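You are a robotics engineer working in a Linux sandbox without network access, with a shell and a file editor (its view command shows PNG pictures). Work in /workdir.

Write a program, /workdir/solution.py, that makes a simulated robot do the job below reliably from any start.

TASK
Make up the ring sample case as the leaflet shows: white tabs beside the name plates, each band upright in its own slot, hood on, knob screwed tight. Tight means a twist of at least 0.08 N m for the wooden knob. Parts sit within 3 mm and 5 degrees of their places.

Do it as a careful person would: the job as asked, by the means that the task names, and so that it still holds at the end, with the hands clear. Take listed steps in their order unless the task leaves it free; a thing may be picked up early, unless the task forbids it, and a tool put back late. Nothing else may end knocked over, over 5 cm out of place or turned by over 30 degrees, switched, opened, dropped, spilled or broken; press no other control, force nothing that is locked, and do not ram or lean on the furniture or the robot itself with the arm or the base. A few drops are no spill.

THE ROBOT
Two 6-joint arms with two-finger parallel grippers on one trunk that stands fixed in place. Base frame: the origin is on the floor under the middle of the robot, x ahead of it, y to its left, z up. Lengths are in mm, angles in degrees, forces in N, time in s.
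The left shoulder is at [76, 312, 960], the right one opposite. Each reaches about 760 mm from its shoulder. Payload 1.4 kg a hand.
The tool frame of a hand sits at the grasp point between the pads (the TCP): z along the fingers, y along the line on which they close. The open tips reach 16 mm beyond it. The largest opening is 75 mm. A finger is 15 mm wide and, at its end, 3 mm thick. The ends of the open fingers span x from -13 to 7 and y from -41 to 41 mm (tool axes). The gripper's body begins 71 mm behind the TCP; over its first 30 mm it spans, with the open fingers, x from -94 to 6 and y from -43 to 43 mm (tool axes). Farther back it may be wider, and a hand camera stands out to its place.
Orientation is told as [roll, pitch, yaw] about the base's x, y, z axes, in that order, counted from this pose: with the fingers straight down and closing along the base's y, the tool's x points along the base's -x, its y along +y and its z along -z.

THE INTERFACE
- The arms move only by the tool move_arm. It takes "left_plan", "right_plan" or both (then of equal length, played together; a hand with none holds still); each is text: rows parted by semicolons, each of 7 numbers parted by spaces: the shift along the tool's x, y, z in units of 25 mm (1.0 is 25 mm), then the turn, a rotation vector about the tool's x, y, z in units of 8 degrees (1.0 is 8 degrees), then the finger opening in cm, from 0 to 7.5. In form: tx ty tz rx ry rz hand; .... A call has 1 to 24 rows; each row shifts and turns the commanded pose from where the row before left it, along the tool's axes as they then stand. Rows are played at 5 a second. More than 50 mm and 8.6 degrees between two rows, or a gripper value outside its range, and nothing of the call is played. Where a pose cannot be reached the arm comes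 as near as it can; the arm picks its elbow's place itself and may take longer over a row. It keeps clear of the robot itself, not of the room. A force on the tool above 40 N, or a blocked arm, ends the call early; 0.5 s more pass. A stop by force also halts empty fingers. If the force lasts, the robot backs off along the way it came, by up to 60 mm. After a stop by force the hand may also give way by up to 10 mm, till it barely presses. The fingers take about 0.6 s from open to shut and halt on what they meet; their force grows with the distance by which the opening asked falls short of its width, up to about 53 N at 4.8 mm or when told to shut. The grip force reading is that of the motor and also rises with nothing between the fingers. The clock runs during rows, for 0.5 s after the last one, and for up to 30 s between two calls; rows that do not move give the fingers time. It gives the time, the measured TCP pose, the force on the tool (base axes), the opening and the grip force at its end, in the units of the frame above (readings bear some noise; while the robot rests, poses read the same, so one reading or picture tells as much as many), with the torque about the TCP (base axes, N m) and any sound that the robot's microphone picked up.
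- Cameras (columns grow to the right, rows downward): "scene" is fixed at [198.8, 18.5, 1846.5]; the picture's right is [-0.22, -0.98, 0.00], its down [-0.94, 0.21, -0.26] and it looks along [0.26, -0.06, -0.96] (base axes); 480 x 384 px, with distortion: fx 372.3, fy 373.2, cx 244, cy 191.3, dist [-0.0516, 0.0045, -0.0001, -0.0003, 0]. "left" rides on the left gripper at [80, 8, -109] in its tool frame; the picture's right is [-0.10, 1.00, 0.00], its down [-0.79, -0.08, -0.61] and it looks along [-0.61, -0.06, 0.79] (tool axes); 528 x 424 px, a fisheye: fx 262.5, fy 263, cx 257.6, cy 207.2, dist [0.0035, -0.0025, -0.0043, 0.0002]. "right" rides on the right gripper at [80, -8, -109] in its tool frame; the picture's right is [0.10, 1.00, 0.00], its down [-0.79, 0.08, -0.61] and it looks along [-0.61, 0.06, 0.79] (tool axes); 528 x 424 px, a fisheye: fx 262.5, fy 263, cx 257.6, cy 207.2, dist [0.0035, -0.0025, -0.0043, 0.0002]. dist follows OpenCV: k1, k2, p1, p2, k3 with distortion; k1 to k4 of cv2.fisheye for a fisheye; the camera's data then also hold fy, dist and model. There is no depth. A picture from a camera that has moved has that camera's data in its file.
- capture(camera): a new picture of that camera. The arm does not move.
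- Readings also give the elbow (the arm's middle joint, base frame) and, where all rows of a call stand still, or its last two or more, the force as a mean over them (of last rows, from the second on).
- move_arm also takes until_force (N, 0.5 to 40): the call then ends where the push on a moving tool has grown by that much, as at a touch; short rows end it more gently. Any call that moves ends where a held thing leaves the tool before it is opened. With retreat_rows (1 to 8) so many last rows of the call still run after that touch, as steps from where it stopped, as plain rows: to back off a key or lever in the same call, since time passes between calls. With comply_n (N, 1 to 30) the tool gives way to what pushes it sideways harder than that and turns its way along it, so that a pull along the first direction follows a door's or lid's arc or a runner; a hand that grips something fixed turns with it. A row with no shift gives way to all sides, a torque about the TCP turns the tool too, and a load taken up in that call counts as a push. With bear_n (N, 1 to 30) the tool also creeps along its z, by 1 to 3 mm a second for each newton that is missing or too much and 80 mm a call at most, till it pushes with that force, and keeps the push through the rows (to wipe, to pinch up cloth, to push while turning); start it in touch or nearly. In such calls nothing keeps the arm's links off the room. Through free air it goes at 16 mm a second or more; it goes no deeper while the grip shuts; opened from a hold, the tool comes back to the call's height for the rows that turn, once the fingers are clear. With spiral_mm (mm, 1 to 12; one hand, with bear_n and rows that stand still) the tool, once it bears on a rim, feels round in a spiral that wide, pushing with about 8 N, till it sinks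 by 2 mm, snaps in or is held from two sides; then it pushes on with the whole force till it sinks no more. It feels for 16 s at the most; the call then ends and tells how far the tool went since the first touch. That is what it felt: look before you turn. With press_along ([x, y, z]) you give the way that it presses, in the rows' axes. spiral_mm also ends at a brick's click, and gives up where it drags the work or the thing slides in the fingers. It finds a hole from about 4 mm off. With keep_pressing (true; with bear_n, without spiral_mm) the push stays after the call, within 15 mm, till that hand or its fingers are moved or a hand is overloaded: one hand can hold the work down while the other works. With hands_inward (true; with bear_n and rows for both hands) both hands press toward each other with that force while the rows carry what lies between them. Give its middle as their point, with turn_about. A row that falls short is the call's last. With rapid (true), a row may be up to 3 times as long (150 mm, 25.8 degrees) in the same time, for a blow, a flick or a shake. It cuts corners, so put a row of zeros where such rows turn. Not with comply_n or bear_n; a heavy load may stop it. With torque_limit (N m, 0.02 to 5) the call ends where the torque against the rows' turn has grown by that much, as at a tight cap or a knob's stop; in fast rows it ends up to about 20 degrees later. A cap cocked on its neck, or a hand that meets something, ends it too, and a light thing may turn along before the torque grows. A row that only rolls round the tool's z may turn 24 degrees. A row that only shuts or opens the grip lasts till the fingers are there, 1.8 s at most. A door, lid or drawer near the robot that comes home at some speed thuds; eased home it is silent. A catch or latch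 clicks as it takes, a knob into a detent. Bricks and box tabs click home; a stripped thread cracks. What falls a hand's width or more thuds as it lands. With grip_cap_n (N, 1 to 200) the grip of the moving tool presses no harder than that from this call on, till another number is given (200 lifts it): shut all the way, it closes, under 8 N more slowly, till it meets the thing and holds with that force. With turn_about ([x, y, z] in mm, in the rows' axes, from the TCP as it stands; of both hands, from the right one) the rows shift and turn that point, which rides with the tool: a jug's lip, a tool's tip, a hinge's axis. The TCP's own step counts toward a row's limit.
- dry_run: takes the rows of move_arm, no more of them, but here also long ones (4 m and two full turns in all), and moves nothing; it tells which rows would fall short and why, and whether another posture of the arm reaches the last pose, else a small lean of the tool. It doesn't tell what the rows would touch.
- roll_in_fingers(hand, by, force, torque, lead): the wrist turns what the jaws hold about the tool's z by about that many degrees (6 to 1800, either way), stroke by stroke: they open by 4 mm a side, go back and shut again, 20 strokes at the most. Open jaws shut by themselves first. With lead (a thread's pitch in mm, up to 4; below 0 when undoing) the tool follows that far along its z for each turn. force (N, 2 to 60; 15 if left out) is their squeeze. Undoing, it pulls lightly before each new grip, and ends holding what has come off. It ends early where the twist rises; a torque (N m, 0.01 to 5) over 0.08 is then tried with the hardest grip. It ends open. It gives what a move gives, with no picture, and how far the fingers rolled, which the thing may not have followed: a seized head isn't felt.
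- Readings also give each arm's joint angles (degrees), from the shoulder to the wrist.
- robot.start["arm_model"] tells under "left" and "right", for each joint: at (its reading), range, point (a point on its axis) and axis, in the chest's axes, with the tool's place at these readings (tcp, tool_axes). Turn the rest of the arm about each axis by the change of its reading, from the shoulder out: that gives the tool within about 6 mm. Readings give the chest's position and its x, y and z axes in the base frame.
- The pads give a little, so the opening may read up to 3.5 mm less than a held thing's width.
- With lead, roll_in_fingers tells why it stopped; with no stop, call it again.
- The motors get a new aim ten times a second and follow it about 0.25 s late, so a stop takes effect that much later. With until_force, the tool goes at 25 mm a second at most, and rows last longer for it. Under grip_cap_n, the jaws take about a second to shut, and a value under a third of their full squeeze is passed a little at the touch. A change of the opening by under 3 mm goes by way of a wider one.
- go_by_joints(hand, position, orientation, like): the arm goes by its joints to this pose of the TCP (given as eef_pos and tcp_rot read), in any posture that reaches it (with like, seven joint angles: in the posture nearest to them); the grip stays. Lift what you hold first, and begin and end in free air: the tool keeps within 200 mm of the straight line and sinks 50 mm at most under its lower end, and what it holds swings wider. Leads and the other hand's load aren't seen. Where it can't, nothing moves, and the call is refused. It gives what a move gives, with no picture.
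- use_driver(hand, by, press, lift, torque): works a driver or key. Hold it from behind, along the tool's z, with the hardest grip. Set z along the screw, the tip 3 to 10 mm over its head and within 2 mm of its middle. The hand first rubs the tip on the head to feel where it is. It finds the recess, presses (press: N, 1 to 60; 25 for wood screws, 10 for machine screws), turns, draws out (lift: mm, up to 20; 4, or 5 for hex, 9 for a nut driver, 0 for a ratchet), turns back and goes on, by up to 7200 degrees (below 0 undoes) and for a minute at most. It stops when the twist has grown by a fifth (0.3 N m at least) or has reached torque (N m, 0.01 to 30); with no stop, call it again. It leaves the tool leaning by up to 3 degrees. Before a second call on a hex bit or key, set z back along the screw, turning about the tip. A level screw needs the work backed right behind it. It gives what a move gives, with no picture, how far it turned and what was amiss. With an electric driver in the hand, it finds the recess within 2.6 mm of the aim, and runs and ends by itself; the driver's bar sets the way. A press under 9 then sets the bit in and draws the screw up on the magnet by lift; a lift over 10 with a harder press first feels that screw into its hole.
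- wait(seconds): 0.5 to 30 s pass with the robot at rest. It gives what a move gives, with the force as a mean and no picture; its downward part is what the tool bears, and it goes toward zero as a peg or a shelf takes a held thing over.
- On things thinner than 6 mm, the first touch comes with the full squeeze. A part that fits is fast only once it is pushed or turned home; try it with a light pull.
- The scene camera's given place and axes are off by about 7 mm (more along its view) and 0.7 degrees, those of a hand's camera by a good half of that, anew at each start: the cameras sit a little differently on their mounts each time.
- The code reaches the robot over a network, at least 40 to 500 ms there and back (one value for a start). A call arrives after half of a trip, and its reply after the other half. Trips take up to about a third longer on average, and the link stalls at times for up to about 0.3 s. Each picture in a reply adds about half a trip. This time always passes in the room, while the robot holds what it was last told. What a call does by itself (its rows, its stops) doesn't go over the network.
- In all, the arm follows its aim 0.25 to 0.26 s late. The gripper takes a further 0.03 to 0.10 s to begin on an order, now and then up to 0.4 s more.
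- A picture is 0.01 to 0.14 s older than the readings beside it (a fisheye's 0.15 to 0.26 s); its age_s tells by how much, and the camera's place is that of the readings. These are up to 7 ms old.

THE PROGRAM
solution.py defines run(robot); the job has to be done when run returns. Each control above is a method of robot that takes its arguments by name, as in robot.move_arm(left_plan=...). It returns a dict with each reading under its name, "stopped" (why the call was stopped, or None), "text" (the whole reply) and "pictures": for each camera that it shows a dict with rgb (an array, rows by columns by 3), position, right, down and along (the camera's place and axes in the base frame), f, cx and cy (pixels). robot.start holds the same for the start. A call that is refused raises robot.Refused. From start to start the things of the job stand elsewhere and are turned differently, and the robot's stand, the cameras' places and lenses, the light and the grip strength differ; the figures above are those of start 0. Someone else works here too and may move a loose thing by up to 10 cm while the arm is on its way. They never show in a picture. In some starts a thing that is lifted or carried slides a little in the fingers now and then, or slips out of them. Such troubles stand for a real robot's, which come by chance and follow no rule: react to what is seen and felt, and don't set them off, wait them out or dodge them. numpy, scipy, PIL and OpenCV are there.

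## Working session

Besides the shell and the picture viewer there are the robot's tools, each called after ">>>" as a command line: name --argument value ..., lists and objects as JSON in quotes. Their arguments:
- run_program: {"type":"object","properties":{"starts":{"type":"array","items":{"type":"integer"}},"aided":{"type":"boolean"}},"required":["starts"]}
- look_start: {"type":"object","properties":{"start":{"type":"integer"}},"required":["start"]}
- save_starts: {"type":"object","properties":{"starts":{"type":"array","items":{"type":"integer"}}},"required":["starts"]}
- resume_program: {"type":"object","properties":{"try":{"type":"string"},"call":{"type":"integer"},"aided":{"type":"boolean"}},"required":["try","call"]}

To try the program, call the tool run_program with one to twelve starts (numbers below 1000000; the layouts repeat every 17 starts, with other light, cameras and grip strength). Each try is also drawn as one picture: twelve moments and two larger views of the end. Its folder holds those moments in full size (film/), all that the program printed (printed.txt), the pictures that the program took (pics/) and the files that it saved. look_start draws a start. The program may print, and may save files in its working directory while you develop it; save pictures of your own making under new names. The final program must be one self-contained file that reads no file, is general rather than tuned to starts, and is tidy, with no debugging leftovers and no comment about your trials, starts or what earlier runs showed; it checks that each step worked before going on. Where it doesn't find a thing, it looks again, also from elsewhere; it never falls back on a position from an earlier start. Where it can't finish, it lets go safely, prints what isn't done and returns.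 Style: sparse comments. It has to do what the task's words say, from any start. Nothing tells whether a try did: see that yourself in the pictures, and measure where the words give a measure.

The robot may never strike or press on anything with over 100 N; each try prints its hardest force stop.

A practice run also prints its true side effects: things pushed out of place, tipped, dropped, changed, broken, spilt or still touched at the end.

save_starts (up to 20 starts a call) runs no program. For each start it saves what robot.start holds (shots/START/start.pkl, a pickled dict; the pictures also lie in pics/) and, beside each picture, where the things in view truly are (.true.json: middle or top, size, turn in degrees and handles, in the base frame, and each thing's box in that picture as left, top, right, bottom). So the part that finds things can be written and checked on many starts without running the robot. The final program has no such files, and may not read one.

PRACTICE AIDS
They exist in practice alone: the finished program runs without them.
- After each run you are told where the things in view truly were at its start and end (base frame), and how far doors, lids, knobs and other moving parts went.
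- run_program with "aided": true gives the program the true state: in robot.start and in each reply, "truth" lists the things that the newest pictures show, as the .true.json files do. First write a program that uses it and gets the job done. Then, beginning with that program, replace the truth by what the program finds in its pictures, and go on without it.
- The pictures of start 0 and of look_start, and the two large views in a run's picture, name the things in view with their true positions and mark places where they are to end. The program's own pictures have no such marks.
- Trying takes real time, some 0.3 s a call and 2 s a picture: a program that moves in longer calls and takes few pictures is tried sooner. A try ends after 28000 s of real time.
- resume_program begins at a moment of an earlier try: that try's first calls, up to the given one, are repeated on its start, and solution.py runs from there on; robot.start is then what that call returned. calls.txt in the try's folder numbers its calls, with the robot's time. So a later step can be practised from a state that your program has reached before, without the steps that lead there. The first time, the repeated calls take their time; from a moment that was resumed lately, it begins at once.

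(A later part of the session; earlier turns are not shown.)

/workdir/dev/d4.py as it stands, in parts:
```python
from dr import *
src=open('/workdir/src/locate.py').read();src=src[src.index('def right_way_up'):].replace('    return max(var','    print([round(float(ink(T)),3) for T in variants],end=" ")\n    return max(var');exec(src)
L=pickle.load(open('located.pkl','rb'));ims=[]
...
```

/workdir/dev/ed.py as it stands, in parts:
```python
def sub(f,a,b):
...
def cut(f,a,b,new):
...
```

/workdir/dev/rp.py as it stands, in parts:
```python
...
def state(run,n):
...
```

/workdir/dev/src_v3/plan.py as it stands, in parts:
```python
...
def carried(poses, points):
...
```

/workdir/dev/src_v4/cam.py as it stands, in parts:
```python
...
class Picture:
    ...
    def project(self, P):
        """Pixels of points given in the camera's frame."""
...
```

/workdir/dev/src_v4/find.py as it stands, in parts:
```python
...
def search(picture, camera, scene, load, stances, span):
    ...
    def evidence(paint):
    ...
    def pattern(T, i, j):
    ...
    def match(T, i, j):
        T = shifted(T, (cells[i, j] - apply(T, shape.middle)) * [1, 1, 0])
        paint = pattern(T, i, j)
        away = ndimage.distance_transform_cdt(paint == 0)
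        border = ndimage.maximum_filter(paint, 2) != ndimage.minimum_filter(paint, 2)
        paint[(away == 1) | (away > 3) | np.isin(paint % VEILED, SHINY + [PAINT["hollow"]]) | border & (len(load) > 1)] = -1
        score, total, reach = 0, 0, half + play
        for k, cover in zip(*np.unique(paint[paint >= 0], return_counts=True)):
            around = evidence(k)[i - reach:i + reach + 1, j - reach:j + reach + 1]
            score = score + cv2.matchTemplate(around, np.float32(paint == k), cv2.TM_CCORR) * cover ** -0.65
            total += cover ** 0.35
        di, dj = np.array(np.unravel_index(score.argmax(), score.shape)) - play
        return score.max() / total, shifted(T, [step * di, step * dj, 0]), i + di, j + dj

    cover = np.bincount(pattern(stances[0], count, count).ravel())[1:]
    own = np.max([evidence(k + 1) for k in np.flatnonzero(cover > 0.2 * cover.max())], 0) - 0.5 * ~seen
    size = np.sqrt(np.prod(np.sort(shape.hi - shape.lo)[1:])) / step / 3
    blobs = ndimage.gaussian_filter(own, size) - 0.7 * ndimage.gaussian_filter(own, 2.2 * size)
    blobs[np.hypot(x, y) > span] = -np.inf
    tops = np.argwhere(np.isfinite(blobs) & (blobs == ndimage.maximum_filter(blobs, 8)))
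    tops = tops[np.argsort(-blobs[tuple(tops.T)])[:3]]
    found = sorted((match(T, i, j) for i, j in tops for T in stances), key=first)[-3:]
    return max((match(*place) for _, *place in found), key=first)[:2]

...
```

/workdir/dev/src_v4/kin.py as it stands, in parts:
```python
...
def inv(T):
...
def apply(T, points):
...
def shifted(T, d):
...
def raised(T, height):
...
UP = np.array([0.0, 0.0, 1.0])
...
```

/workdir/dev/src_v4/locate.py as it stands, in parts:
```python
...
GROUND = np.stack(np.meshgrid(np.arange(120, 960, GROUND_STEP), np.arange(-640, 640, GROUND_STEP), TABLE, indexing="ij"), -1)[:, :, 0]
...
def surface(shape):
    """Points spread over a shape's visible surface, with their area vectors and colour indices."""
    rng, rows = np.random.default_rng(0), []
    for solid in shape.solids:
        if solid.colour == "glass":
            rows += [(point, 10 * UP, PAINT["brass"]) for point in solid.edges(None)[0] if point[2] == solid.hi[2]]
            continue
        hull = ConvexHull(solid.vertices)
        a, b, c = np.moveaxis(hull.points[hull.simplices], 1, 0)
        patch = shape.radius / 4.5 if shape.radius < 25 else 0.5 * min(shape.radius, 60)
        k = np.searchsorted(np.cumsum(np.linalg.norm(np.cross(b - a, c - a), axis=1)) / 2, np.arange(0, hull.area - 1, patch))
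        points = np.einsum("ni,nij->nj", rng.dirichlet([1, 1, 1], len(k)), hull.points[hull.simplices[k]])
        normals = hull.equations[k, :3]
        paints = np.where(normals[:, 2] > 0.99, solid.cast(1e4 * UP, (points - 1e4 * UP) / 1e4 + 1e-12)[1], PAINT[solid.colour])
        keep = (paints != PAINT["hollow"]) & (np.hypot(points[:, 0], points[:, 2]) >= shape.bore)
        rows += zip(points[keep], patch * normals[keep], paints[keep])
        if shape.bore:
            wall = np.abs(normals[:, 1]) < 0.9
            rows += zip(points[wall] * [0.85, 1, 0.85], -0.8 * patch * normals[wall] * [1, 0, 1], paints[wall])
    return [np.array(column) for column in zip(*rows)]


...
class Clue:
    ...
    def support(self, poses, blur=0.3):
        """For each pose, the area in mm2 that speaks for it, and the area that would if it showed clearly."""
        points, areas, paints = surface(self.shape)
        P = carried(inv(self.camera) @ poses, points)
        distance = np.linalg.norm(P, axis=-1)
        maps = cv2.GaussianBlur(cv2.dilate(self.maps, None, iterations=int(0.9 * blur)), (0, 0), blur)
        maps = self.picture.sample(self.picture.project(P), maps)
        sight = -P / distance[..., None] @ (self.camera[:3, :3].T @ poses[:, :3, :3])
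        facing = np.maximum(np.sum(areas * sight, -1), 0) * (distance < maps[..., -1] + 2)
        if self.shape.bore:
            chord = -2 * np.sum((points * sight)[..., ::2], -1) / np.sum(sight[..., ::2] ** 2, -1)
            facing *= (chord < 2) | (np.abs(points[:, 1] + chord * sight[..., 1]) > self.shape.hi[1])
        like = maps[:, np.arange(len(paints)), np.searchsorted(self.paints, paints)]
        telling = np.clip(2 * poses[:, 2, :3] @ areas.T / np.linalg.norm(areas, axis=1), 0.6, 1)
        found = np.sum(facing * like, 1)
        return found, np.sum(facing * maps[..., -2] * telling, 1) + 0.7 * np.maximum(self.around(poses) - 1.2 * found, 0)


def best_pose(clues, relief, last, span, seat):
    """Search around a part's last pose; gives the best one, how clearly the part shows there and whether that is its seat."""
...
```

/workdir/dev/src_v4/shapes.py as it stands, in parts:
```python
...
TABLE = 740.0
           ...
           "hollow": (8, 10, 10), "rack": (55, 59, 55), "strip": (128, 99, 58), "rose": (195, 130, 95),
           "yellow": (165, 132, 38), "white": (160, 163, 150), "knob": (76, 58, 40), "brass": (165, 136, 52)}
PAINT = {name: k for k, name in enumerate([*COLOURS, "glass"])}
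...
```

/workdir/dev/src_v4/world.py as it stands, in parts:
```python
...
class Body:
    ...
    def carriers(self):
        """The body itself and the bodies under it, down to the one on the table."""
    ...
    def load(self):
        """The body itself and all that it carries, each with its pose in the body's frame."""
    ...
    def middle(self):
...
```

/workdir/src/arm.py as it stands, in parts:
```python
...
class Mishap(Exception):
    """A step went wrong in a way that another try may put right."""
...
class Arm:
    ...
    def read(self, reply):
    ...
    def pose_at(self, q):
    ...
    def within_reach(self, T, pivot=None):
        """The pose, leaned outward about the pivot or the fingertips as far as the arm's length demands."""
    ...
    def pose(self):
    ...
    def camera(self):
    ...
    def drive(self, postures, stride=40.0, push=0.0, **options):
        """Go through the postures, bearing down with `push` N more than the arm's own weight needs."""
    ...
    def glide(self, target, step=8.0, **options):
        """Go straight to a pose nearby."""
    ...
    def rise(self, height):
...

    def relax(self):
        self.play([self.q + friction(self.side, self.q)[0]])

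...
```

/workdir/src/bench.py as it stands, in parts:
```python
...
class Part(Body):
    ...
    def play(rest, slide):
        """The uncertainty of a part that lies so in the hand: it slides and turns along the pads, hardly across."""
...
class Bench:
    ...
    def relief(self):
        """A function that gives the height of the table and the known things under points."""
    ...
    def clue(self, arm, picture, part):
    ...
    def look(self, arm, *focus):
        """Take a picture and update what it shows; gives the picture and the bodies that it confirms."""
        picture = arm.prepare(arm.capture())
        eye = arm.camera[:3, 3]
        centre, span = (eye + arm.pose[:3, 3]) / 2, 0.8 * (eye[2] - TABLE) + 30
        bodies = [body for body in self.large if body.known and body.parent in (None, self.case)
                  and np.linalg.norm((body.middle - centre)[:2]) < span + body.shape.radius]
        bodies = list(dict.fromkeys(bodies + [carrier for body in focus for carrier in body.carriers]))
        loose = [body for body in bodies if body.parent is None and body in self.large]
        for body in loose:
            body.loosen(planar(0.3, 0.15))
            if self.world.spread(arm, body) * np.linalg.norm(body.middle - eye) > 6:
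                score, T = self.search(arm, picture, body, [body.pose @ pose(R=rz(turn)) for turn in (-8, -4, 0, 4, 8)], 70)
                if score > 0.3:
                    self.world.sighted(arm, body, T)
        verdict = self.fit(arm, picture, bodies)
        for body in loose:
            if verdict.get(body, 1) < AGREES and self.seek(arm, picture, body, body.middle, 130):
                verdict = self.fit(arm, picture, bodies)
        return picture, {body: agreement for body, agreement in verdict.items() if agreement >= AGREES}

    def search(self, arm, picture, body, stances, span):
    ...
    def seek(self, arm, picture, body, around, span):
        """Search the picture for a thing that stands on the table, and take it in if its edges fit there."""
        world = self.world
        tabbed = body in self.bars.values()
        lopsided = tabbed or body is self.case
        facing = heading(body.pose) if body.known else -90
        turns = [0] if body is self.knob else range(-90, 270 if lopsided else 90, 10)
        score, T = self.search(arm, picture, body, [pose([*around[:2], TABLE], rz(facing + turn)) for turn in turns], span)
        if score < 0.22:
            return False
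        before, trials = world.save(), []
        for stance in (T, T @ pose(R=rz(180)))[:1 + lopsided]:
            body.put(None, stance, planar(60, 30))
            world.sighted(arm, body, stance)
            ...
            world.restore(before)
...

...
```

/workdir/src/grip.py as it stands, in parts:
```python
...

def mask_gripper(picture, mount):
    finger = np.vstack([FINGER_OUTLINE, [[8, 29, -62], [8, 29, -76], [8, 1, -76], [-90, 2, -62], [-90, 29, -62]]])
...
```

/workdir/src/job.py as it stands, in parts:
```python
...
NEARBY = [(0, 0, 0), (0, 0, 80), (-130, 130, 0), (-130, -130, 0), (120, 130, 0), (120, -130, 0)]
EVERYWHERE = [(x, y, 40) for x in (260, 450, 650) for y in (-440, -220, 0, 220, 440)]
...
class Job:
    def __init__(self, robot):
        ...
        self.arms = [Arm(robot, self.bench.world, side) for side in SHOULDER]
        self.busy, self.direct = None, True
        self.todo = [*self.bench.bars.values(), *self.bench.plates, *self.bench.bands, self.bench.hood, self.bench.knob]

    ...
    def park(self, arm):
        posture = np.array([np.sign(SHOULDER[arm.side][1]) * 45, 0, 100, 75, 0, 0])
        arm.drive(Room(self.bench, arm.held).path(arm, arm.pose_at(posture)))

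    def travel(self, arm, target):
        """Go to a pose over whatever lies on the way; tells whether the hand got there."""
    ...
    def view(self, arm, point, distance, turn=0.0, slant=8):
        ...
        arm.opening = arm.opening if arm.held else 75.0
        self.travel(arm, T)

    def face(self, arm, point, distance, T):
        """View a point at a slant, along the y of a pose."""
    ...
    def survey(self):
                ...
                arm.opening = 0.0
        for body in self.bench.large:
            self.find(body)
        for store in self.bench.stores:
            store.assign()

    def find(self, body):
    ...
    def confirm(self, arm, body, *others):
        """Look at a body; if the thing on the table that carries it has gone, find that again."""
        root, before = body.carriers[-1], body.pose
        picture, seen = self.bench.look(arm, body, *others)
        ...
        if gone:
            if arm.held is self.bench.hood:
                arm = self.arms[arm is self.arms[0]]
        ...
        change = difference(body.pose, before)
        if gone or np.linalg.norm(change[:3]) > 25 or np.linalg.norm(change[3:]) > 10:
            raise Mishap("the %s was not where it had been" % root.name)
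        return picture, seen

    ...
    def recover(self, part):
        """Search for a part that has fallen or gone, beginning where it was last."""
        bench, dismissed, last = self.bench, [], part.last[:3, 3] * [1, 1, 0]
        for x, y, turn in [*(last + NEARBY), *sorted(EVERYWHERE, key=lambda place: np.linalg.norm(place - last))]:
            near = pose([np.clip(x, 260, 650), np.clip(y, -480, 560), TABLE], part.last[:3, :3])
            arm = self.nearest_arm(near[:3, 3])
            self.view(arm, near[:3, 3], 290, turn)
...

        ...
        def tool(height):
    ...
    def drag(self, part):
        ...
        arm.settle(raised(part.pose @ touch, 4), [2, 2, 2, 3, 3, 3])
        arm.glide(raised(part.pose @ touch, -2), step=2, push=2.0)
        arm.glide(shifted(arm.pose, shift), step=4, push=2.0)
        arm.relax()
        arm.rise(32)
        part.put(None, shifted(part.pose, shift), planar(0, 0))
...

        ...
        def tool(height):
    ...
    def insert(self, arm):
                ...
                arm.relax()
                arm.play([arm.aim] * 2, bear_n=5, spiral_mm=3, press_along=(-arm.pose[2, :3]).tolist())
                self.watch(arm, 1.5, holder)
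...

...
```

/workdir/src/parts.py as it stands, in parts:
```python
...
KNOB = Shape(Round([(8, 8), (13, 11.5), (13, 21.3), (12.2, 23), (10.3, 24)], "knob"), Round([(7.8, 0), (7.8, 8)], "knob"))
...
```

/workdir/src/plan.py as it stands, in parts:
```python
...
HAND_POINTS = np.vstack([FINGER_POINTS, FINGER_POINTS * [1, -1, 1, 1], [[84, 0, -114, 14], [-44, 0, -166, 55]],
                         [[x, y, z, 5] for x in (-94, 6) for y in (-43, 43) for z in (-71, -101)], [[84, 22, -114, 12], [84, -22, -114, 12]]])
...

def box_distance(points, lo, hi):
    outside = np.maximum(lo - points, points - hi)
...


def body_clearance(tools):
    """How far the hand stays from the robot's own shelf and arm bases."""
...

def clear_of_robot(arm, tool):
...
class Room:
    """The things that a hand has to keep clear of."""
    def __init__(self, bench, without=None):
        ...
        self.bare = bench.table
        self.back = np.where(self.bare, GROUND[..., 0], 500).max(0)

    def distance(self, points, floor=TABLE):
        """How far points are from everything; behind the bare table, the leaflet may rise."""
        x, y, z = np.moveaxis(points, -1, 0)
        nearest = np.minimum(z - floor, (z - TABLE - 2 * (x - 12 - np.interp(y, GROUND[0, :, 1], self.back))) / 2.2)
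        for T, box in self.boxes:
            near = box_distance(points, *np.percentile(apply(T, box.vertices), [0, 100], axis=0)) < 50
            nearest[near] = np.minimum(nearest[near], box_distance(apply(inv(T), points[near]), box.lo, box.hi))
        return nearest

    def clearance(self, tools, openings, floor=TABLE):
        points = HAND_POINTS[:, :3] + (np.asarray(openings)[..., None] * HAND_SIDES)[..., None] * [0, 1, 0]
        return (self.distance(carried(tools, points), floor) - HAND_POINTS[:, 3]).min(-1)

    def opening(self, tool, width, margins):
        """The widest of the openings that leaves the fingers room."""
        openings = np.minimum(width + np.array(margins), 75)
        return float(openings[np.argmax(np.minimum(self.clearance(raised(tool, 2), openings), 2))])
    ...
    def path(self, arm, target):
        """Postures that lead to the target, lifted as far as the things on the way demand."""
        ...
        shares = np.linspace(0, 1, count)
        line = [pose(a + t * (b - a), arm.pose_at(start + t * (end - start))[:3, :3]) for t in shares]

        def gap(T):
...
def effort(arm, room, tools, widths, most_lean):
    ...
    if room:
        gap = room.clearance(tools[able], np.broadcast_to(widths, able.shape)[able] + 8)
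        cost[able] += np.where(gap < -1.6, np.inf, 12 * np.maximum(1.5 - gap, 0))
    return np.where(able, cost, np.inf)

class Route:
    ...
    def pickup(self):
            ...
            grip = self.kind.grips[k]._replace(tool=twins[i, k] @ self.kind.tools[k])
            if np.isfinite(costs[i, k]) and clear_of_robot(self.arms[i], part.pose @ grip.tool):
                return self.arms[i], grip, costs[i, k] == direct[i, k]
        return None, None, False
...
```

```bash
cd /workdir; awk '/INJECTED DROP of knob/{f=1} f' runs/030_start113/out.txt | grep -v "^   #\| rel \|enc\|settle\|resync" | sed 's/corr \[[^]]*\]//' | cut -c1-130 | head -26; cd dev; R=../runs/030_start113; python mm.py a.png 2 0.6 $R/o0751.jpg $R/o0754.jpg
```

```text
  INJECTED DROP of knob
Trying again: the knob slipped out of the fingers
  -- recover knob call 978 t 1910 cpu 267
 look 981 l  base:0.51 rack:0.58 gbar:0.57 rbar:0.75 bbar:0.73 hood:0.78
   pose 1 [397.  -37.7 755.1] up [-0.5  0.8 -0.3] clarity 0.08 
 look 984 l  base:0.59 rack:0.55 gbar:0.43 rbar:0.57 bbar:0.48 hood:0.72 strip:0.55
   pose 1 [507.4 175.9 756.1] up [ 0.3 -0.7 -0.7] clarity 0.37 
 look 987 l  base:0.32 rack:0.61
 look 991 l  base:0.41 rack:0.45 gbar:0.57 bbar:0.70 hood:0.64
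   pose 2 [431.8  66.8 820.5] up [ 0. -0.  1.] clarity 0.00 SEAT
   pose 1 [515.3 173.9 752.5] up [ 0.2  0.  -1. ] clarity 0.25 
 look 995 l  base:0.31 rack:0.60
 look 999 l  base:0.43 rack:0.44 gbar:0.63 bbar:0.69 hood:0.61
   pose 2 [431.   66.6 821. ] up [ 0. -0.  1.] clarity 0.00 SEAT
   pose 1 [434.  189.1 752. ] up [-0.1  0.1 -1. ] clarity 0.17 
 look 1003 l  base:0.38 rack:0.52 gbar:0.78 rbar:0.70 hood:0.73
 look 1007 l  base:0.43 rack:0.40 gbar:0.39 rbar:0.41 bbar:0.68 hood:0.62
   pose 2 [431.5  64.7 820.9] up [ 0. -0.  1.] clarity 0.00 SEAT
 look 1010 l  base:0.47 rack:0.33 gbar:0.53 rbar:0.66 bbar:0.34 hood:0.42
   pose 1 [355.5  61.6 810.6] up [-0.2  0.9  0.5] clarity 0.10 
 look 1013 l  base:0.59 gbar:0.49 rbar:0.67 bbar:0.48 hood:0.67
   pose 1 [343.6  20.3 810.5] up [ 0.2  1.  -0. ] clarity 0.19 
 look 1016 l  base:0.58 gbar:0.50 rbar:0.61 bbar:0.52 hood:0.55
 look 1020 l  base:0.62 gbar:0.68 rbar:0.68 bbar:0.59 hood:0.77
   pose 2 [370.6  31.9 765.3] up [-0.6  0.7 -0.4] clarity 0.00 
   pose 1 [349.7  54.5 810.6] up [0.2 1.  0. ] clarity 0.19 
```

View /workdir/dev/a.png

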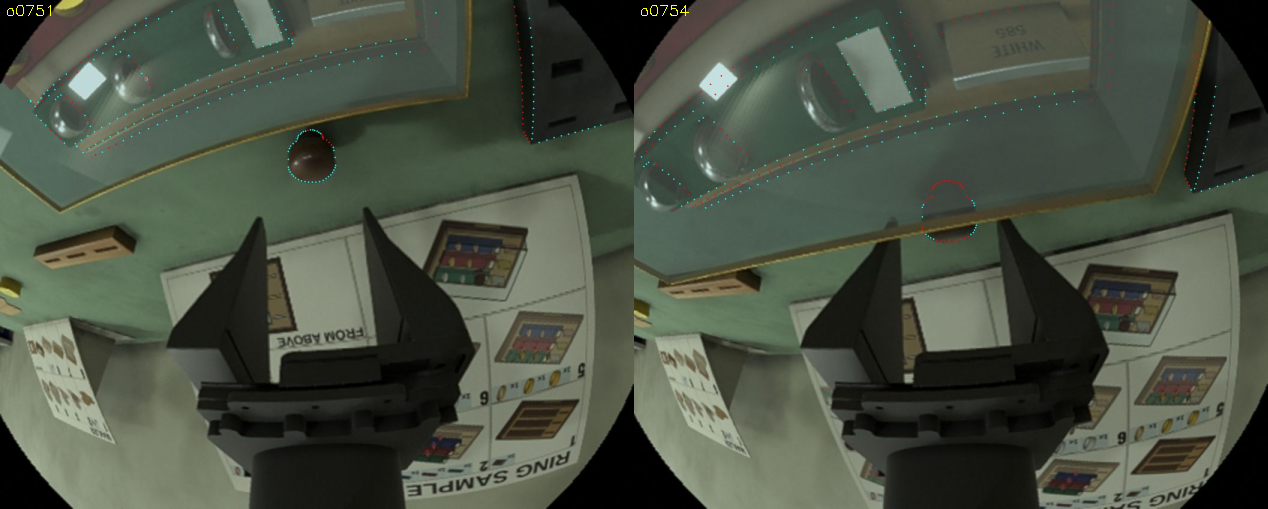

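```bash
cd /workdir; sed -n 100,200p src/shapes.py; awk '/INJECTED DROP of knob/{f=1} f' runs/030_start113/out.txt | grep -v "^   #\| rel \|enc\|settle\|resync" | sed 's/corr \[[^]]*\]//; s/[rgb]bar:[0-9.]* *//g' | cut -c1-130 | tail -32
```

```text
def cast(scene, rays, through_glass=True):
    """Distance, colour index and colour along rays, for (shape, pose in the camera's frame) pairs."""
    distance, pane = np.full((2, len(rays)), np.inf)
    paint, shade = np.zeros(len(rays), int), np.ones(len(rays))
    for shape, T in scene:
        middle = apply(T, shape.middle)
        near = np.flatnonzero(middle @ middle - (rays @ middle) ** 2 < shape.radius ** 2)
        if not len(near):
            continue
        origin, local = inv(T)[:3, 3], rays[near] @ T[:3, :3] + 1e-12
        for solid in shape.solids:
            if solid.colour != "glass":
                d, p, s = solid.cast(origin, local)
                nearer = d < distance[near]
                k = near[nearer]
                distance[k], paint[k], shade[k] = d[nearer], p[nearer], s[nearer]
            elif not through_glass:
                pane[near] = solid.cast(origin, local)[0]
    k = pane < distance
    distance[k], paint[k], shade[k] = pane[k], paint[k] + VEILED, 1
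    return distance, paint, PALETTE[paint] * shade[:, None]


def table_gain(picture, camera):
    """The factors on the picture's channels that give the table its standard colour, if it shows."""
    x, y = np.meshgrid(np.arange(200, 720, 8.0), np.arange(-480, 560, 8.0))
    pixels = picture.project(apply(inv(camera), np.stack([x, y, 0 * x + TABLE], -1).reshape(-1, 3)))
    colours = picture.sample(pixels[picture.sees(pixels)])
    r, g, b = np.log(colours + 1).T
    like = (g - r > 0.04) & (g - r < 0.55) & (g - b > 0.02) & (g - b < 0.6) & (2 * g - r - b > 0.27) & (g > 3.4)
    if like.sum() < 30:
        return None
    colours = colours[like]
    return PALETTE[0] / np.median(colours[colours[:, 1] >= np.percentile(colours[:, 1], 35)], 0)


class Matches:
    """Edge points of one solid with the places where the picture may show each of them."""

    def __init__(self, picture, solid, T, scene, reach):
        points, tangents, segment = solid.edges(inv(T)[:3, 3])
        P = apply(T, points)
        pixels, normals, _ = edge_geometry(picture, P, tangents @ T[:3, :3].T)
        k = np.flatnonzero(picture.sees(pixels + 2 * normals) & picture.sees(pixels - 2 * normals))
        length = np.linalg.norm(P[k], axis=1)
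        k = k[cast(scene, P[k] / length[:, None])[0] > length - 1.0]
        if solid.colour == "glass":
            eye = inv(T)[:3, 3]
            outer = (points[k] < solid.lo + 0.1) & (eye < solid.lo) | (points[k] > solid.hi - 0.1) & (eye > solid.hi)
            k = k[outer.any(1) & (tangents[k, 2] == 0)]
            self.offsets, self.quality = self._brass_lines(*picture.profiles(pixels[k], normals[k], reach + 1))
            self.trust = np.ones(len(k))
        else:
            beside = pixels[k] + np.array([-2.4, -0.4, 0.4, 2.4])[:, None, None] * normals[k]
            _, paint, colour = cast(scene, picture.rays(beside.reshape(-1, 2)))
            paint, colour = paint.reshape(4, len(k)), colour.reshape(4, len(k), 3)
            step = colour[2] - colour[1]
            size = np.linalg.norm(step, axis=1)
            crowding = np.maximum(*(((colour[j + 1] - colour[j]) * step).sum(1) for j in (0, 2)))
            keep = (size > 30) & (crowding < 0.4 * size ** 2)
            k, paint, colour = k[keep], paint[1:3, keep], colour[1:3, keep]
            crease = paint[0] == paint[1]
            plain = crease | (paint == PAINT["hollow"]).any(0)
            veiled = cast(scene, picture.rays(pixels[k]), through_glass=False)[1] >= VEILED
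            self.offsets, self.quality = self._steps(*picture.profiles(pixels[k], normals[k], reach + 1), colour, plain, veiled)
            self.trust = np.where(crease, 0.4, 1.0)
        self.picture, self.points, self.normals, self.pixels = picture, points[k], normals[k], pixels[k]
        self.variance = 0.3 + 0.06 * np.bincount(segment[k])[segment[k]]

    @staticmethod
    def _brass_lines(steps, profile):
        ridge = -4 * ndimage.gaussian_filter1d(profile[..., 0] - profile[..., 2], 1.8, axis=1, order=2, mode="nearest")
        offsets, height = peaks(steps, ridge, 3)
        return offsets, np.clip(height / 6, 0, 1) ** 2

    @staticmethod
    def _steps(steps, profile, colour, plain, veiled):
        """Edges like the expected step; where the tint should change, a shadow's edge does not count."""
        clear_turn = (np.linalg.norm(tint(colour[1]) - tint(colour[0]), axis=1) > 0.05) | (colour == PALETTE[0]).all(2).any(0)
        colour = np.where(veiled[:, None], HAZE + THROUGH_GLASS * colour, colour)
        step, turn = colour[1] - colour[0], tint(colour[1]) - tint(colour[0])
        size, turn_size = np.linalg.norm(step, axis=1)[:, None], np.linalg.norm(turn, axis=1)[:, None]
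        change = slope(profile)
        strength = np.linalg.norm(change, axis=2)
        aligned = np.clip(2.5 * np.einsum("nsc,nc->ns", change, step / size) / (strength + 1e-6) - 0.7, 0, 1)
        tinted = np.einsum("nsc,nc->ns", slope(tint(profile), 2.4), turn / (turn_size ** 2 + 1e-9))
        tinted = np.clip(9 * tinted - 0.35, 0, 1)
        gate = np.where((clear_turn & ~plain)[:, None], tinted * (0.7 + 0.3 * aligned), aligned)
        offsets, height = peaks(steps, strength, 6)
        gate = np.take_along_axis(gate, np.round(2 * (offsets - steps[0])).astype(int), 1)
        return offsets, gate * np.clip(height / (0.08 * size + np.where(veiled, 0.7, 3)[:, None]), 0, 1) ** 2

    def residuals(self, T, scale):
        """Pixel misses, their weights, the points in the camera's frame and the misses' gradients."""
        P = apply(T, self.points)
        across = (self.picture.project(P + 0.05 * np.eye(4, 3)[:, None]) - self.pixels) * self.normals
        across = across.sum(2)
        miss = self.offsets - across[3][:, None]
        weight = self.quality / (1 + (miss / scale) ** 2) ** 2
        best = np.arange(len(P)), weight.argmax(1)
        return miss[best], weight[best] * self.trust, P, (across[:3] - across[3]).T / 0.05
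   pose 3 [629.8 166.1 752. ] up [ 0.  0. -1.] clarity 0.78 
  slide [  20.     0.  -103.2] [-56.4 -20.5   0. ]
 look 1045 l  base:0.48 rack:0.71 hood:0.61 knob:0.26
 look 1048 l  base:0.43 rack:0.55 knob:0.41
Trying again: the knob was not where it had been
  slide [-20.    0.   76.8] [-46.  -38.6   0. ]
 look 1051 l  base:0.29 rack:0.48 knob:0.29
  -- recover knob call 1057 t 2188 cpu 393
 look 1060 l  base:0.47 rack:0.40 hood:0.68
   pose 1 [631.4 163.  752. ] up [ 0.  0. -1.] clarity 0.87 
 look 1063 l  rack:0.58
 look 1067 l  base:0.66 hood:0.52
   pose 2 [629.9 163.4 752. ] up [ 0.  0. -1.] clarity 0.82 
 look 1070 l  base:0.39
   pose 3 [630.1 163.2 752. ] up [ 0.  0. -1.] clarity 0.79 
  slide [  20.     0.  -103.5] [-56.4 -20.5   0. ]
   seek knob False 0.23 [0.19] [625.4 164.7]
 look 1073 l  base:0.47 rack:0.62 hood:0.61 knob:0.27
 look 1076 l  base:0.48 rack:0.61 knob:0.34
Trying again: the knob was not where it had been
  slide [  20.     0.  -103.4] [-56.4 -20.5   0. ]
   seek knob False 0.25 [0.23] [625.5 164.3]
 look 1079 l  base:0.49 rack:0.74 hood:0.61 knob:0.27
 look 1082 l  base:0.46 rack:0.60 knob:0.34
Trying again: the knob was not where it had been
  slide [  20.     0.  -103.4] [-56.4 -20.5   0. ]
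   seek knob False 0.23 [0.27] [625.1 164.6]
 look 1085 l  base:0.50 rack:0.68 hood:0.61 knob:0.25
 look 1088 l  base:0.45 rack:0.65 knob:0.36
Trying again: the knob was not where it had been
Stopped: the knob could not be put in its place. Not done: knob.
END 1089 cpu 495
```

```bash
cd /workdir/dev; R=../runs/030_start113; python mm.py a.png 3 0.8 crop=270,130,790,520 $R/o1063.jpg $R/o1073.jpg $R/o1076.jpg; grep -h -A14 "recover knob" ../runs/028*/out.txt ../runs/030_start103/out.txt | grep "pose 3\|plan" | cut -c1-120; grep -A22 "DROP of knob" ../runs/030_start103/out.txt | grep "pose\|plan\|Try"
```

```text
   pose 3 [377.7 -17.1 810.4] up [0. 0. 1.] clarity 0.84 
  plan right w 26 direct at [377.7 -17.1 810.4] rpy [  0.   0. -65.] lean -16.2 room 8.5 cpu 0
   pose 3 [509.3  14.4 752. ] up [0. 0. 1.] clarity 0.88 
  plan left w 26 direct at [509.3  14.4 752. ] rpy [ 0.   5.  75.4] lean -2.4 room 8.2 cpu 0
   pose 3 [ 542.4 -175.8  752. ] up [0. 0. 1.] clarity 0.87 
  plan right w 26 direct at [ 542.4 -175.8  752. ] rpy [  0.    0.  109.1] lean -7.5 room 8.5 cpu 0
   pose 2 [493.6 -12.2 821.4] up [0. 0. 1.] clarity 0.62 SEAT
   pose 3 [493.7 -11.9 820.3] up [0. 0. 1.] clarity 0.63 SEAT
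```

View /workdir/dev/a.png

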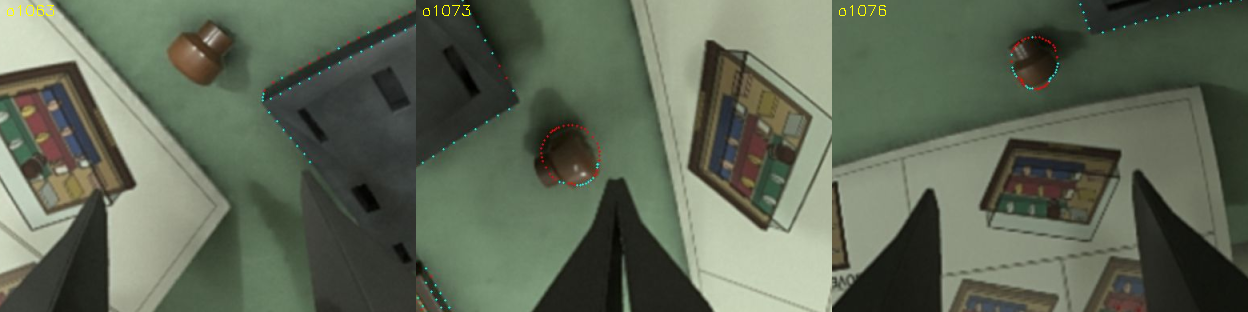

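```bash
cd /workdir; grep -B22 Traceback runs/030_start99/out.txt | sed 's/corr \[[^]]*\]//' | cut -c1-190; grep -A14 Traceback runs/030_start99/out.txt | grep "in " | awk '{print $NF}' | tr '\n' ' '; sed -n 66,99p src/shapes.py; cat dev/dr.py
```

```text
 look 290 l  base:0.60 rack:0.40 bbar:0.73
 look 293 l  rack:0.86
 look 297 l  base:0.45 rack:0.71 bbar:0.59
 look 300 l  base:0.55 rack:0.58
   assign [('wrband', 58, 0), ('mrband', -58, 42), ('nrband', 0, -42), ('wyband', -58, -42), ('myband', 0, 0), ('nyband', 58, 42), ('wwband', 58, -42), ('mwband', 0, 42), ('nwband', -58, 0)]
===== wide rose gold band call 300 t 507 cpu 57
  plan left w 8.0 direct at [454.3 178.3 756. ] rpy [  0.    0.  -91.8] lean -19.9 room 3.5 cpu 0
 look 303 l  base:0.64 rack:0.61 wrband:0.48
 look 306 l  rack:0.70 wrband:0.44
   grip 7.8 13.3 q [-24.5  46.1  88.4  44.7   1.4 -71.5]
   # 311 move_arm ['stopped in row 9 (left hand): the held thing left the tool; the commanded pose is now the measured one']
Trying again: the wide rose gold band slipped out of the fingers
  -- recover wide rose gold band call 312 t 529 cpu 58
 look 315 l  base:0.59 rack:0.38 gbar:0.66 rbar:0.77 bbar:0.76
   pose 1 [456.4 122.3 750.5] up [-0.4  0.3  0.9] clarity 0.59 
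 look 318 l  base:0.52 rack:0.52 bbar:0.77
 look 322 l  base:0.52 gbar:0.68 rbar:0.55 bbar:0.75
   pose 2 [459.8 122.  744. ] up [0. 1. 0.] clarity 0.75 
 look 325 l  base:0.53 rack:0.33 gbar:0.72 rbar:0.67 bbar:0.79
   pose 3 [459.9 122.1 744. ] up [0. 1. 0.] clarity 0.75 
  plan left w 21 DETOUR at [459.9 122.1 744. ] rpy [ -0.  -53.  -45.1] lean -56.7 room 0.0 cpu 12
 look 328 l  base:0.41 rack:0.44 bbar:0.64 wrband:0.62
Traceback (most recent call last):
run run work g install class Round:
    """A convex turned solid, given by (radius, height) pairs."""

    def __init__(self, profile, colour, turned=np.eye(3)):
        angles = np.radians(np.arange(0, 360, 10))
        self.vertices = np.array([[r * np.cos(a), r * np.sin(a), z] for r, z in profile for a in angles]) @ turned.T
        self.colour, self.lo, self.hi = colour, self.vertices.min(0), self.vertices.max(0)
        self.hull = ConvexHull(self.vertices)
        self.planes = np.unique(self.hull.equations.round(6), axis=0)

    def edges(self, eye):
        front = self.hull.equations @ np.append(eye, 1) > 0
        face, k = np.nonzero(front[:, None] & ~front[self.hull.neighbors])
        a, b = (self.vertices[self.hull.simplices[face, (k + j) % 3]] for j in (1, 2))
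        return (a + b) / 2, b - a, (a + b > self.lo + self.hi) @ [1, 2, 4]

    def cast(self, origin, rays):
        rate = rays @ self.planes[:, :3].T
        t = -(self.planes @ np.append(origin, 1)) / rate
        distance = np.where(rate < 0, t, 0).max(1)
        distance[distance > np.where(rate > 0, t, np.inf).min(1)] = np.inf
        return distance, np.full(len(rays), PAINT[self.colour]), np.full(len(rays), 0.85)


class Shape:
    def __init__(self, *solids, bore=0.0):
        self.solids, self.bore = solids, bore
        self.vertices = np.vstack([solid.vertices for solid in solids])
        self.lo, self.hi = self.vertices.min(0), self.vertices.max(0)
        self.middle, self.radius = (self.lo + self.hi) / 2, np.linalg.norm(self.hi - self.lo) / 2
        self.colour = solids[0].colour
        self.lattice = np.stack(np.meshgrid(*np.linspace(self.lo, self.hi, 6).T), -1).reshape(-1, 3)


from rp import *
from data import sheet
@cache
def drops(prefix='021'):
    out=[]
    for f in sorted(glob.glob('/workdir/runs/%s_*/drops.pkl'%prefix)):
        run=f.split('/')[3]
        for d in pickle.load(open(f,'rb')):
            t=[x for ts in d['truth'] for x in ts if x['name'].replace(' name','').replace(' velvet','').endswith(d['name'])]
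            d['t']=t[-1] if t else None;d['run']=run;out.append(d)
    return out
def tname(x): return x['name'].replace(' name','').replace(' velvet','').replace('clear ','').replace('wooden ','').replace('case ','').replace('black drying ','').replace('slotted ','')
def true_pose(b,T,t):
    c=np.array(t['centre'],float);A=[(np.array(T[x.name]['centre']),x) for x in (b.case,b.rack,b.strip) if x.name in T and x.known]
    if A:
        ct,x=min(A,key=lambda v:np.linalg.norm(v[0]-c)-v[1].shape.radius);dy=(heading(x.pose)-T[x.name]['yaw']+90)%180-90
        c[:2]=(x.middle+rz(dy)@(c-ct))[:2]
    P=b.N[tname(t)];tilt=t['tilt']-90 if 'band' in t['name'] else t['tilt']
    R=rz(t['yaw'])@rx(tilt);return pose(c-R@P.shape.middle,R)
def dstate(d,v):
    b,a=state(d['run'],d['ns'][v]);T={tname(x):x for e in drops() if e['run']==d['run'] and e['ns'][0]<=d['ns'][0] for ts in e['truth'] for x in ts}
    for n,t in T.items():
        x=b.N.get(n)
        if x and n!=d['name'] and isinstance(x,Part) and (not x.known or np.linalg.norm(x.middle-apply(true_pose(b,T,t),x.shape.middle))>6): x.put(None,true_pose(b,T,t),[.1]*6)
    return b,a,T
```

```bash
cd /workdir/dev; python - <<'E'
from ed import *
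sub('src/find.py','score, total, reach = 0, 0, half + play','score, total, reach = np.zeros((2 * play + 1,) * 2), 1e-6, half + play')
sub('src/find.py','''    cover = np.bincount(pattern(stances[0], count, count).ravel())[1:]
    own = np.max([evidence(k + 1) for k in np.flatnonzero(cover > 0.2 * cover.max())], 0) - 0.5 * ~seen''','''    cover = np.bincount(pattern(stances[0], count, count).ravel(), minlength=2)[1:]
    own = np.max([evidence(k + 1) for k in np.flatnonzero(cover >= 0.2 * cover.max())], 0) - 0.5 * ~seen''')
sub('src/bench.py','if score < 0.22:','if score < 0.1:')
sub('src/shapes.py','"knob": (76, 58, 40)','"knob": (80, 63, 45)')
sub('src/bench.py','''        loose = [body for body in bodies if body.parent is None and body in self.large]
''','''        loose = [body for body in bodies if body.parent is None and body in self.large and eye[2] > body.middle[2] + 40]
''')
sub('src/locate.py','''        rows += zip(points[keep], patch * normals[keep], paints[keep])
''','''        for other in shape.solids:
            keep &= (other is solid) | (box_distance(points + 0.1 * normals, other.lo, other.hi) > 0)
        rows += zip(points[keep], patch * normals[keep], paints[keep])
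''')
s=open('/workdir/src/plan.py').read();i=s.index('def box_distance');j=s.index('def body_clearance');bd=s[i:j]
sub('src/plan.py',bd,'')
sub('src/grip.py','def mask_gripper',bd+'def mask_gripper')
sub('src/plan.py','''        self.back = np.where(self.bare, GROUND[..., 0], 500).max(0)

    def distance(self, points, floor=TABLE):
        """How far points are from everything; behind the bare table, the leaflet may rise."""
        x, y, z = np.moveaxis(points, -1, 0)
        nearest = np.minimum(z - floor, (z - TABLE - 2 * (x - 12 - np.interp(y, GROUND[0, :, 1], self.back))) / 2.2)
''','''        self.back = np.where(self.bare, GROUND[..., 0], 500).max(0)
        self.ends = GROUND[0, (self.bare.sum(0) > 12) | (np.abs(GROUND[0, :, 1]) < 530), 1][[0, -1]]

    def wall_gap(self, points):
        """A wall may rise at either end of the table; the arm is wider higher up."""
        _, y, z = np.moveaxis(points, -1, 0)
        return np.minimum(y - self.ends[0], self.ends[1] - y) - np.clip(z - TABLE, 0, 160) / 4

    def indoors(self, tool):
        """The tool's pose, drawn in from the table's ends."""
        gap = np.min(self.wall_gap(apply(tool, HAND_POINTS[:, :3])) - HAND_POINTS[:, 3])
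        return shifted(tool, [0, min(gap - 5, 0) * np.sign(tool[1, 3]), 0])

    def distance(self, points, floor=TABLE):
        """How far points are from everything; behind the bare table, the leaflet may rise."""
        x, y, z = np.moveaxis(points, -1, 0)
        nearest = np.minimum(z - floor, (z - TABLE - 2 * (x - 12 - np.interp(y, GROUND[0, :, 1], self.back))) / 2.2)
''')
sub('src/plan.py','''        gap = room.clearance(tools[able], np.broadcast_to(widths, able.shape)[able] + 8)
''','''        gap = room.clearance(tools[able], np.broadcast_to(widths, able.shape)[able] + 8)
        gap = np.minimum(gap, room.wall_gap(tools[able]))
''')
cut('src/plan.py','    def wall_gap','    def distance','''    def wall_gap(self, tools):
        """How far the hand stays from the table's ends, where a wall may rise."""
        _, y, z = np.moveaxis(carried(tools, HAND_POINTS[:, :3]), -1, 0)
        return np.min(np.minimum(y - self.ends[0], self.ends[1] - y) - np.clip(z - TABLE, 0, 160) / 4 - HAND_POINTS[:, 3], -1)

    def indoors(self, tool):
        return shifted(tool, [0, min(self.wall_gap(tool) - 5, 0) * np.sign(tool[1, 3]), 0])

''')
sub('src/plan.py','''        line = [pose(a + t * (b - a), arm.pose_at(start + t * (end - start))[:3, :3]) for t in shares]
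''','''        line = [self.indoors(pose(a + t * (b - a), arm.pose_at(start + t * (end - start))[:3, :3])) for t in shares]
''')
sub('src/plan.py','''            if np.isfinite(costs[i, k]) and clear_of_robot(self.arms[i], part.pose @ grip.tool):
''','''            tool = self.arms[i].within_reach(part.pose @ grip.tool)
            if np.isfinite(costs[i, k]) and self.room.clearance(tool, grip.width + 8) > -3 and clear_of_robot(self.arms[i], tool):
''')
sub('src/job.py','''        arm.drive(Room(self.bench, arm.held).path(arm, arm.pose_at(posture)))
''','''        room = Room(self.bench, arm.held)
        arm.drive(room.path(arm, room.indoors(arm.pose_at(posture))))
''')
sub('src/job.py','''        self.travel(arm, T)

    def face''','''        self.travel(arm, Room(self.bench).indoors(T))

    def face''')
sub('src/job.py','''        arm.glide(raised(part.pose @ touch, -2), step=2, push=2.0)
        arm.glide(shifted(arm.pose, shift), step=4, push=2.0)
        arm.relax()
''','''        arm.glide(raised(part.pose @ touch, -1), step=2, push=1.0)
        arm.play([arm.aim] * 8, **arm.pressing(3))
        arm.glide(shifted(arm.pose, shift), step=4, push=2.0, **arm.pressing(3))
''')
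sub('src/job.py','bear_n=5, spiral_mm=3, press_along=(-arm.pose[2, :3]).tolist())','spiral_mm=3, **arm.pressing(5))')
sub('src/arm.py','''    def relax(self):''','''    def pressing(self, force):
        return {"bear_n": force, "press_along": (-self.pose[2, :3]).tolist()}

    def relax(self):''')
sub('src/job.py','''        for body in self.bench.large:
            self.find(body)
''','''        for body in self.bench.large:
            with suppress(Unable if isinstance(body, Part) else ()):
                self.find(body)
''')
cut('src/job.py','''        root, before = body.carriers[-1], body.pose''','''            if arm.held is self.bench.hood:''','''        root, before, eye = body.carriers[-1], body.pose, arm.camera[:3, 3]
        picture, seen = self.bench.look(arm, body, *others)
        gone = (root in self.bench.large and not any(root in other.carriers for other in seen)
                and not any(np.linalg.norm(eye - spot) < 20 for spot in self.blind_spots))
        if gone:
''')
sub('src/job.py','''        if gone or np.linalg.norm(change[:3]) > 25 or np.linalg.norm(change[3:]) > 10:
''','''        if gone and np.linalg.norm(change[:3]) < 3:
            self.blind_spots.append(eye)
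            raise Mishap("the %s was hard to see" % root.name)
        if gone or np.linalg.norm(change[:3]) > 25 or np.linalg.norm(change[3:]) > 10:
''')
sub('src/job.py','self.busy, self.direct = None, True','self.busy, self.direct, self.blind_spots = None, True, []')
sub('src/job.py','''        bench, dismissed, last = self.bench, [], part.last[:3, 3] * [1, 1, 0]
        for x, y, turn in [*(last + NEARBY), *sorted(EVERYWHERE, key=lambda place: np.linalg.norm(place - last))]:
            near = pose([np.clip(x, 260, 650), np.clip(y, -480, 560), TABLE], part.last[:3, :3])
''','''        bench, dismissed, last = self.bench, [], part.goal if part.last is None else part.last
        origin = last[:3, 3] * [1, 1, 0]
        for x, y, turn in [*(origin + NEARBY), *sorted(EVERYWHERE, key=lambda place: np.linalg.norm(place - origin))]:
            near = pose([np.clip(x, 260, 700), np.clip(y, -480, 480), TABLE], last[:3, :3])
''')
E
sh build.sh; cat > w4.py <<'E'
from rp import *
import re
def knobcases():
    for f in sorted(glob.glob('/workdir/runs/0[23][0-9]_*/out.txt')):
        L=open(f).read().split('\n');on=False;ns=[]
        for l in L:
            if l.startswith('====='): on='knob' in l
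            m=re.match(r' look (\d+)',l)
            if m: ns.append(int(m.group(1)))
            if on and 'pose 3' in l: yield f.split('/')[3],ns[-3:],np.array(re.search(r'\[(.*?)\]',l).group(1).split(),float)
for run,ns,c in knobcases():
    clues=[]
    for n in ns:
        b,a=state(run,n);clues.append(b.clue(a,b.look(a)[0],b.knob))
    T,cl,seat=best_pose(clues,b.relief(),pose(c-[0,0,12]),35,b.knob.goal)
    print(run,ns,apply(T,KNOB.middle),T[:3,2],'%.2f'%cl,seat)
E
head -20 lib.py; OMP_NUM_THREADS=1 python w4.py; grep -B12 -A3 "did not get where" ../runs/030_start106/out.txt | cut -c1-200
```

```text
import os
from data import *
for _f in open('/workdir/dev/order').read().split():
    _p=f'/workdir/src/{_f}.py'
    if os.path.exists(_p): exec(compile(open(_p).read(),_p,'exec'))
022_start89 [1019, 1023, 1026] [472.5  10.8 820.1] [0. 0. 1.] 0.66 True
022_start92 [930, 934, 937] [309.7  50.2 818.9] [0. 0. 1.] 0.57 True
028_start90 [1111, 1115, 1118] [377.9 -17.6 810.5] [0. 0. 1.] 0.83 False
028_start90 [1150, 1154, 1158] [346.6  21.  820.5] [ 0. -0.  1.] 0.67 True
028_start91 [855, 859, 863] [509.4  14.4 752. ] [0. 0. 1.] 0.84 False
028_start91 [896, 900, 903] [362.9 132.9 819. ] [0. 0. 1.] 0.57 True
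028_start97 [847, 851, 854] [ 542.2 -176.1  752. ] [0. 0. 1.] 0.84 False
030_start103 [1108, 1112, 1115] [494.2 -11.8 819.4] [-0.  0.  1.] 0.59 True
030_start105 [751, 755, 758] [497.  -20.5 819.1] [ 0. -0.  1.] 0.62 True
030_start106 [1037, 1041, 1044] [474.   15.  820.1] [-0.  0.  1.] 0.63 True
030_start107 [889, 893, 897] [348.   24.5 819.9] [ 0. -0.  1.] 0.64 True
030_start109 [985, 989, 992] [305.9  51.7 819.8] [0. 0. 1.] 0.56 True
030_start111 [921, 925, 928] [396.6 -57.4 818.4] [-0.  0.  1.] 0.58 True
030_start113 [1034, 1038, 1041] [629.7 165.4 752. ] [ 0. -0. -1.] 0.75 False
030_start113 [1063, 1067, 1070] [630.2 162.7 752. ] [ 0. -0. -1.] 0.78 False
 look 914 l corr [-0. -0.  0.] base:0.53 rack:0.52 gbar:0.36 rbar:0.37 bbar:0.35 nrband:0.36
     rel [1.  1.3 0.5 2.1 0.1 1.6]
 look 917 l corr [-0.3  0.4  0.4] base:0.69 rack:0.59 gbar:0.50 rbar:0.55 bbar:0.60
 look 921 l corr [-0.4 -0.   0.3] base:0.52 gbar:0.51 rbar:0.63 bbar:0.71
   pose 2 [497.1  63.6 774.5] up [-0.  0.  1.] clarity 0.49 SEAT
 look 924 l corr [0.2 0.1 0.2] base:0.58 rack:0.59 gbar:0.21 rbar:0.23 bbar:0.46
   pose 3 [497.   63.5 774.5] up [-0.  0.  1.] clarity 0.44 SEAT
===== hood call 924 t 1694 cpu 247
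  plan right w 6 direct at [ 434.4 -316.4  768.5] rpy [ 0.  -0.  22.3] lean -18.1 room 49.2 cpu 0
 look 928 r corr [ 0.9  0.5 -1.3] hood:0.76 strip:0.70 knob:0.81
 look 931 r corr [ 0.6  0.  -0.6] hood:0.77 knob:0.59
   grip 4.6 52.0 q [ 0.2 40.  91.6 48.2  1.2 22.6]
Trying again: the right hand did not get where it was sent
  INJECTED DROP of hood
Trying again: the hood slipped out of the fingers
  -- recover hood call 941 t 1728 cpu 248
```

```bash
cd /workdir/dev; python - <<'E'
from ed import *
sub('src/locate.py','''        for other in shape.solids:
            keep &= (other is solid) | (box_distance(points + 0.1 * normals, other.lo, other.hi) > 0)
''','')
s=open('/workdir/src/grip.py').read();i=s.index('def box_distance');j=s.index('def mask_gripper');bd=s[i:j]
sub('src/grip.py',bd,'')
sub('src/plan.py','def body_clearance',bd+'def body_clearance')
sub('src/locate.py','''        like = maps[:, np.arange(len(paints))''','''        if self.shape is KNOB:  # its stem counts only where it stands out from its head
            start, way = (points - 16 * UP) / [14, 14, 9.5], sight / [14, 14, 9.5]
            stem = (points[:, 2] < 7.99) | (points[:, 2] < 8.01) & (areas[:, 2] > 0)
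            facing *= ~stem | (np.linalg.norm(np.cross(start, way), axis=-1) > np.linalg.norm(way, axis=-1))
        like = maps[:, np.arange(len(paints))''')
E
OMP_NUM_THREADS=1 python w4.py; sed -n '930,942p' ../runs/030_start106/calls.txt; python - <<'E'
import pickle,numpy as np
np.set_printoptions(precision=1,suppress=True)
for m in pickle.load(open('/workdir/runs/030_start106/moves.pkl','rb')):
    if 931<m['n']<942: print(m['n'],m['kind'],m['q0'],m['x'][-1],m['q'],m['F'])
E
```

```text
022_start89 [1019, 1023, 1026] [472.6  11.1 819.8] [0. 0. 1.] 0.66 True
022_start92 [930, 934, 937] [309.4  50.  818.7] [0. 0. 1.] 0.56 True
028_start90 [1111, 1115, 1118] [377.7 -17.4 810.4] [0. 0. 1.] 0.77 False
028_start90 [1150, 1154, 1158] [345.6  21.7 819.4] [ 0. -0.  1.] 0.66 True
028_start91 [855, 859, 863] [509.2  14.5 752. ] [0. 0. 1.] 0.78 False
028_start91 [896, 900, 903] [362.8 132.  820.4] [0. 0. 1.] 0.56 True
028_start97 [847, 851, 854] [ 542.4 -176.   752. ] [0. 0. 1.] 0.78 False
030_start103 [1108, 1112, 1115] [493.8 -11.4 819.4] [-0.  0.  1.] 0.59 True
030_start105 [751, 755, 758] [497.1 -20.6 818.8] [ 0. -0.  1.] 0.63 True
030_start106 [1037, 1041, 1044] [474.1  14.9 819.8] [-0.  0.  1.] 0.63 True
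030_start107 [889, 893, 897] [347.8  24.7 819.3] [ 0. -0.  1.] 0.63 True
030_start109 [985, 989, 992] [306.   51.6 819.7] [0. 0. 1.] 0.56 True
030_start111 [921, 925, 928] [396.7 -57.3 819. ] [-0.  0.  1.] 0.56 True
030_start113 [1034, 1038, 1041] [629.1 164.8 752. ] [-0. -0. -1.] 0.70 False
030_start113 [1063, 1067, 1070] [629.1 162.1 752. ] [-0. -0. -1.] 0.71 False
930 1711.0 s move_arm
931 1711.1 s capture
932 1712.5 s move_arm
933 1713.7 s move_arm
934 1716.3 s move_arm
935 1721.0 s move_arm
936 1721.8 s go_by_joints
937 1724.0 s move_arm
938 1724.7 s go_by_joints
939 1726.3 s move_arm
940 1727.3 s move_arm
941 1728.1 s go_by_joints
942 1732.7 s move_arm
932 nudge [ 0.2 39.5 91.6 48.7  1.  22.2] 0.2096470752248719 [ 0.1 40.  91.6 48.2  1.3 22.6] [-1.7, -0.6, 0.6]
934 drive [ 0.2 40.  91.6 48.2  1.2 22.6] [-0.  37.  88.6 54.1  1.1 22.5] [-0.  37.5 89.  53.6  1.2 22.5] [0.3, 0.2, -4.3]
935 drive [-0.  37.5 89.  53.6  1.2 22.5] [ 32.5  65.3  31.8  80.5   1.6 -92.7] [ 32.8  67.   31.2  80.7   1.  -92.3] [2.3, 1.6, -1.7]
937 drive [ 32.8  67.   31.2  80.7   1.  -92.3] [ 32.5  65.4  31.8  80.5   1.5 -92.7] [ 32.7  66.6  32.2  80.6   1.  -92.4] [-3.0, -1.4, -1.4]
```

```bash
cd /workdir/dev; cat > w5.py <<'E'
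from rp import *
run='030_start113';clues=[];c=np.array([629,163,752.])
for n in (1063,1067,1070):
    b,a=state(run,n);clues.append(b.clue(a,b.look(a)[0],b.knob))
T,cl,seat=best_pose(clues,b.relief(),pose(c-[0,0,12]),35,b.knob.goal)
ims=[]
for k in clues:
    p=k.picture;u=p.project(apply(inv(k.camera),c)).astype(int);s=np.s_[u[1]-30:u[1]+30,u[0]-30:u[0]+30]
    col=[cv2.resize(np.clip(x,0,255),None,fx=5,fy=5,interpolation=cv2.INTER_NEAREST) for x in (p.rgb[s][:,:,::-1],255*k.maps[s][:,:,[0,0,1]]*[1,1,.5])]
    for x in p.project(apply(inv(k.camera)@T,KNOB.vertices)): cv2.circle(col[0],tuple(np.int32((x-u+30.5)*5)),1,(255,255,0),-1)
    ims.append(np.vstack(col))
cv2.imwrite('a.png',np.hstack(ims))
E
OMP_NUM_THREADS=1 python w5.py
```

```text
[ WARN:0@10.875] global loadsave.cpp:1063 imwrite_ Unsupported depth image for selected encoder is fallbacked to CV_8U.
```

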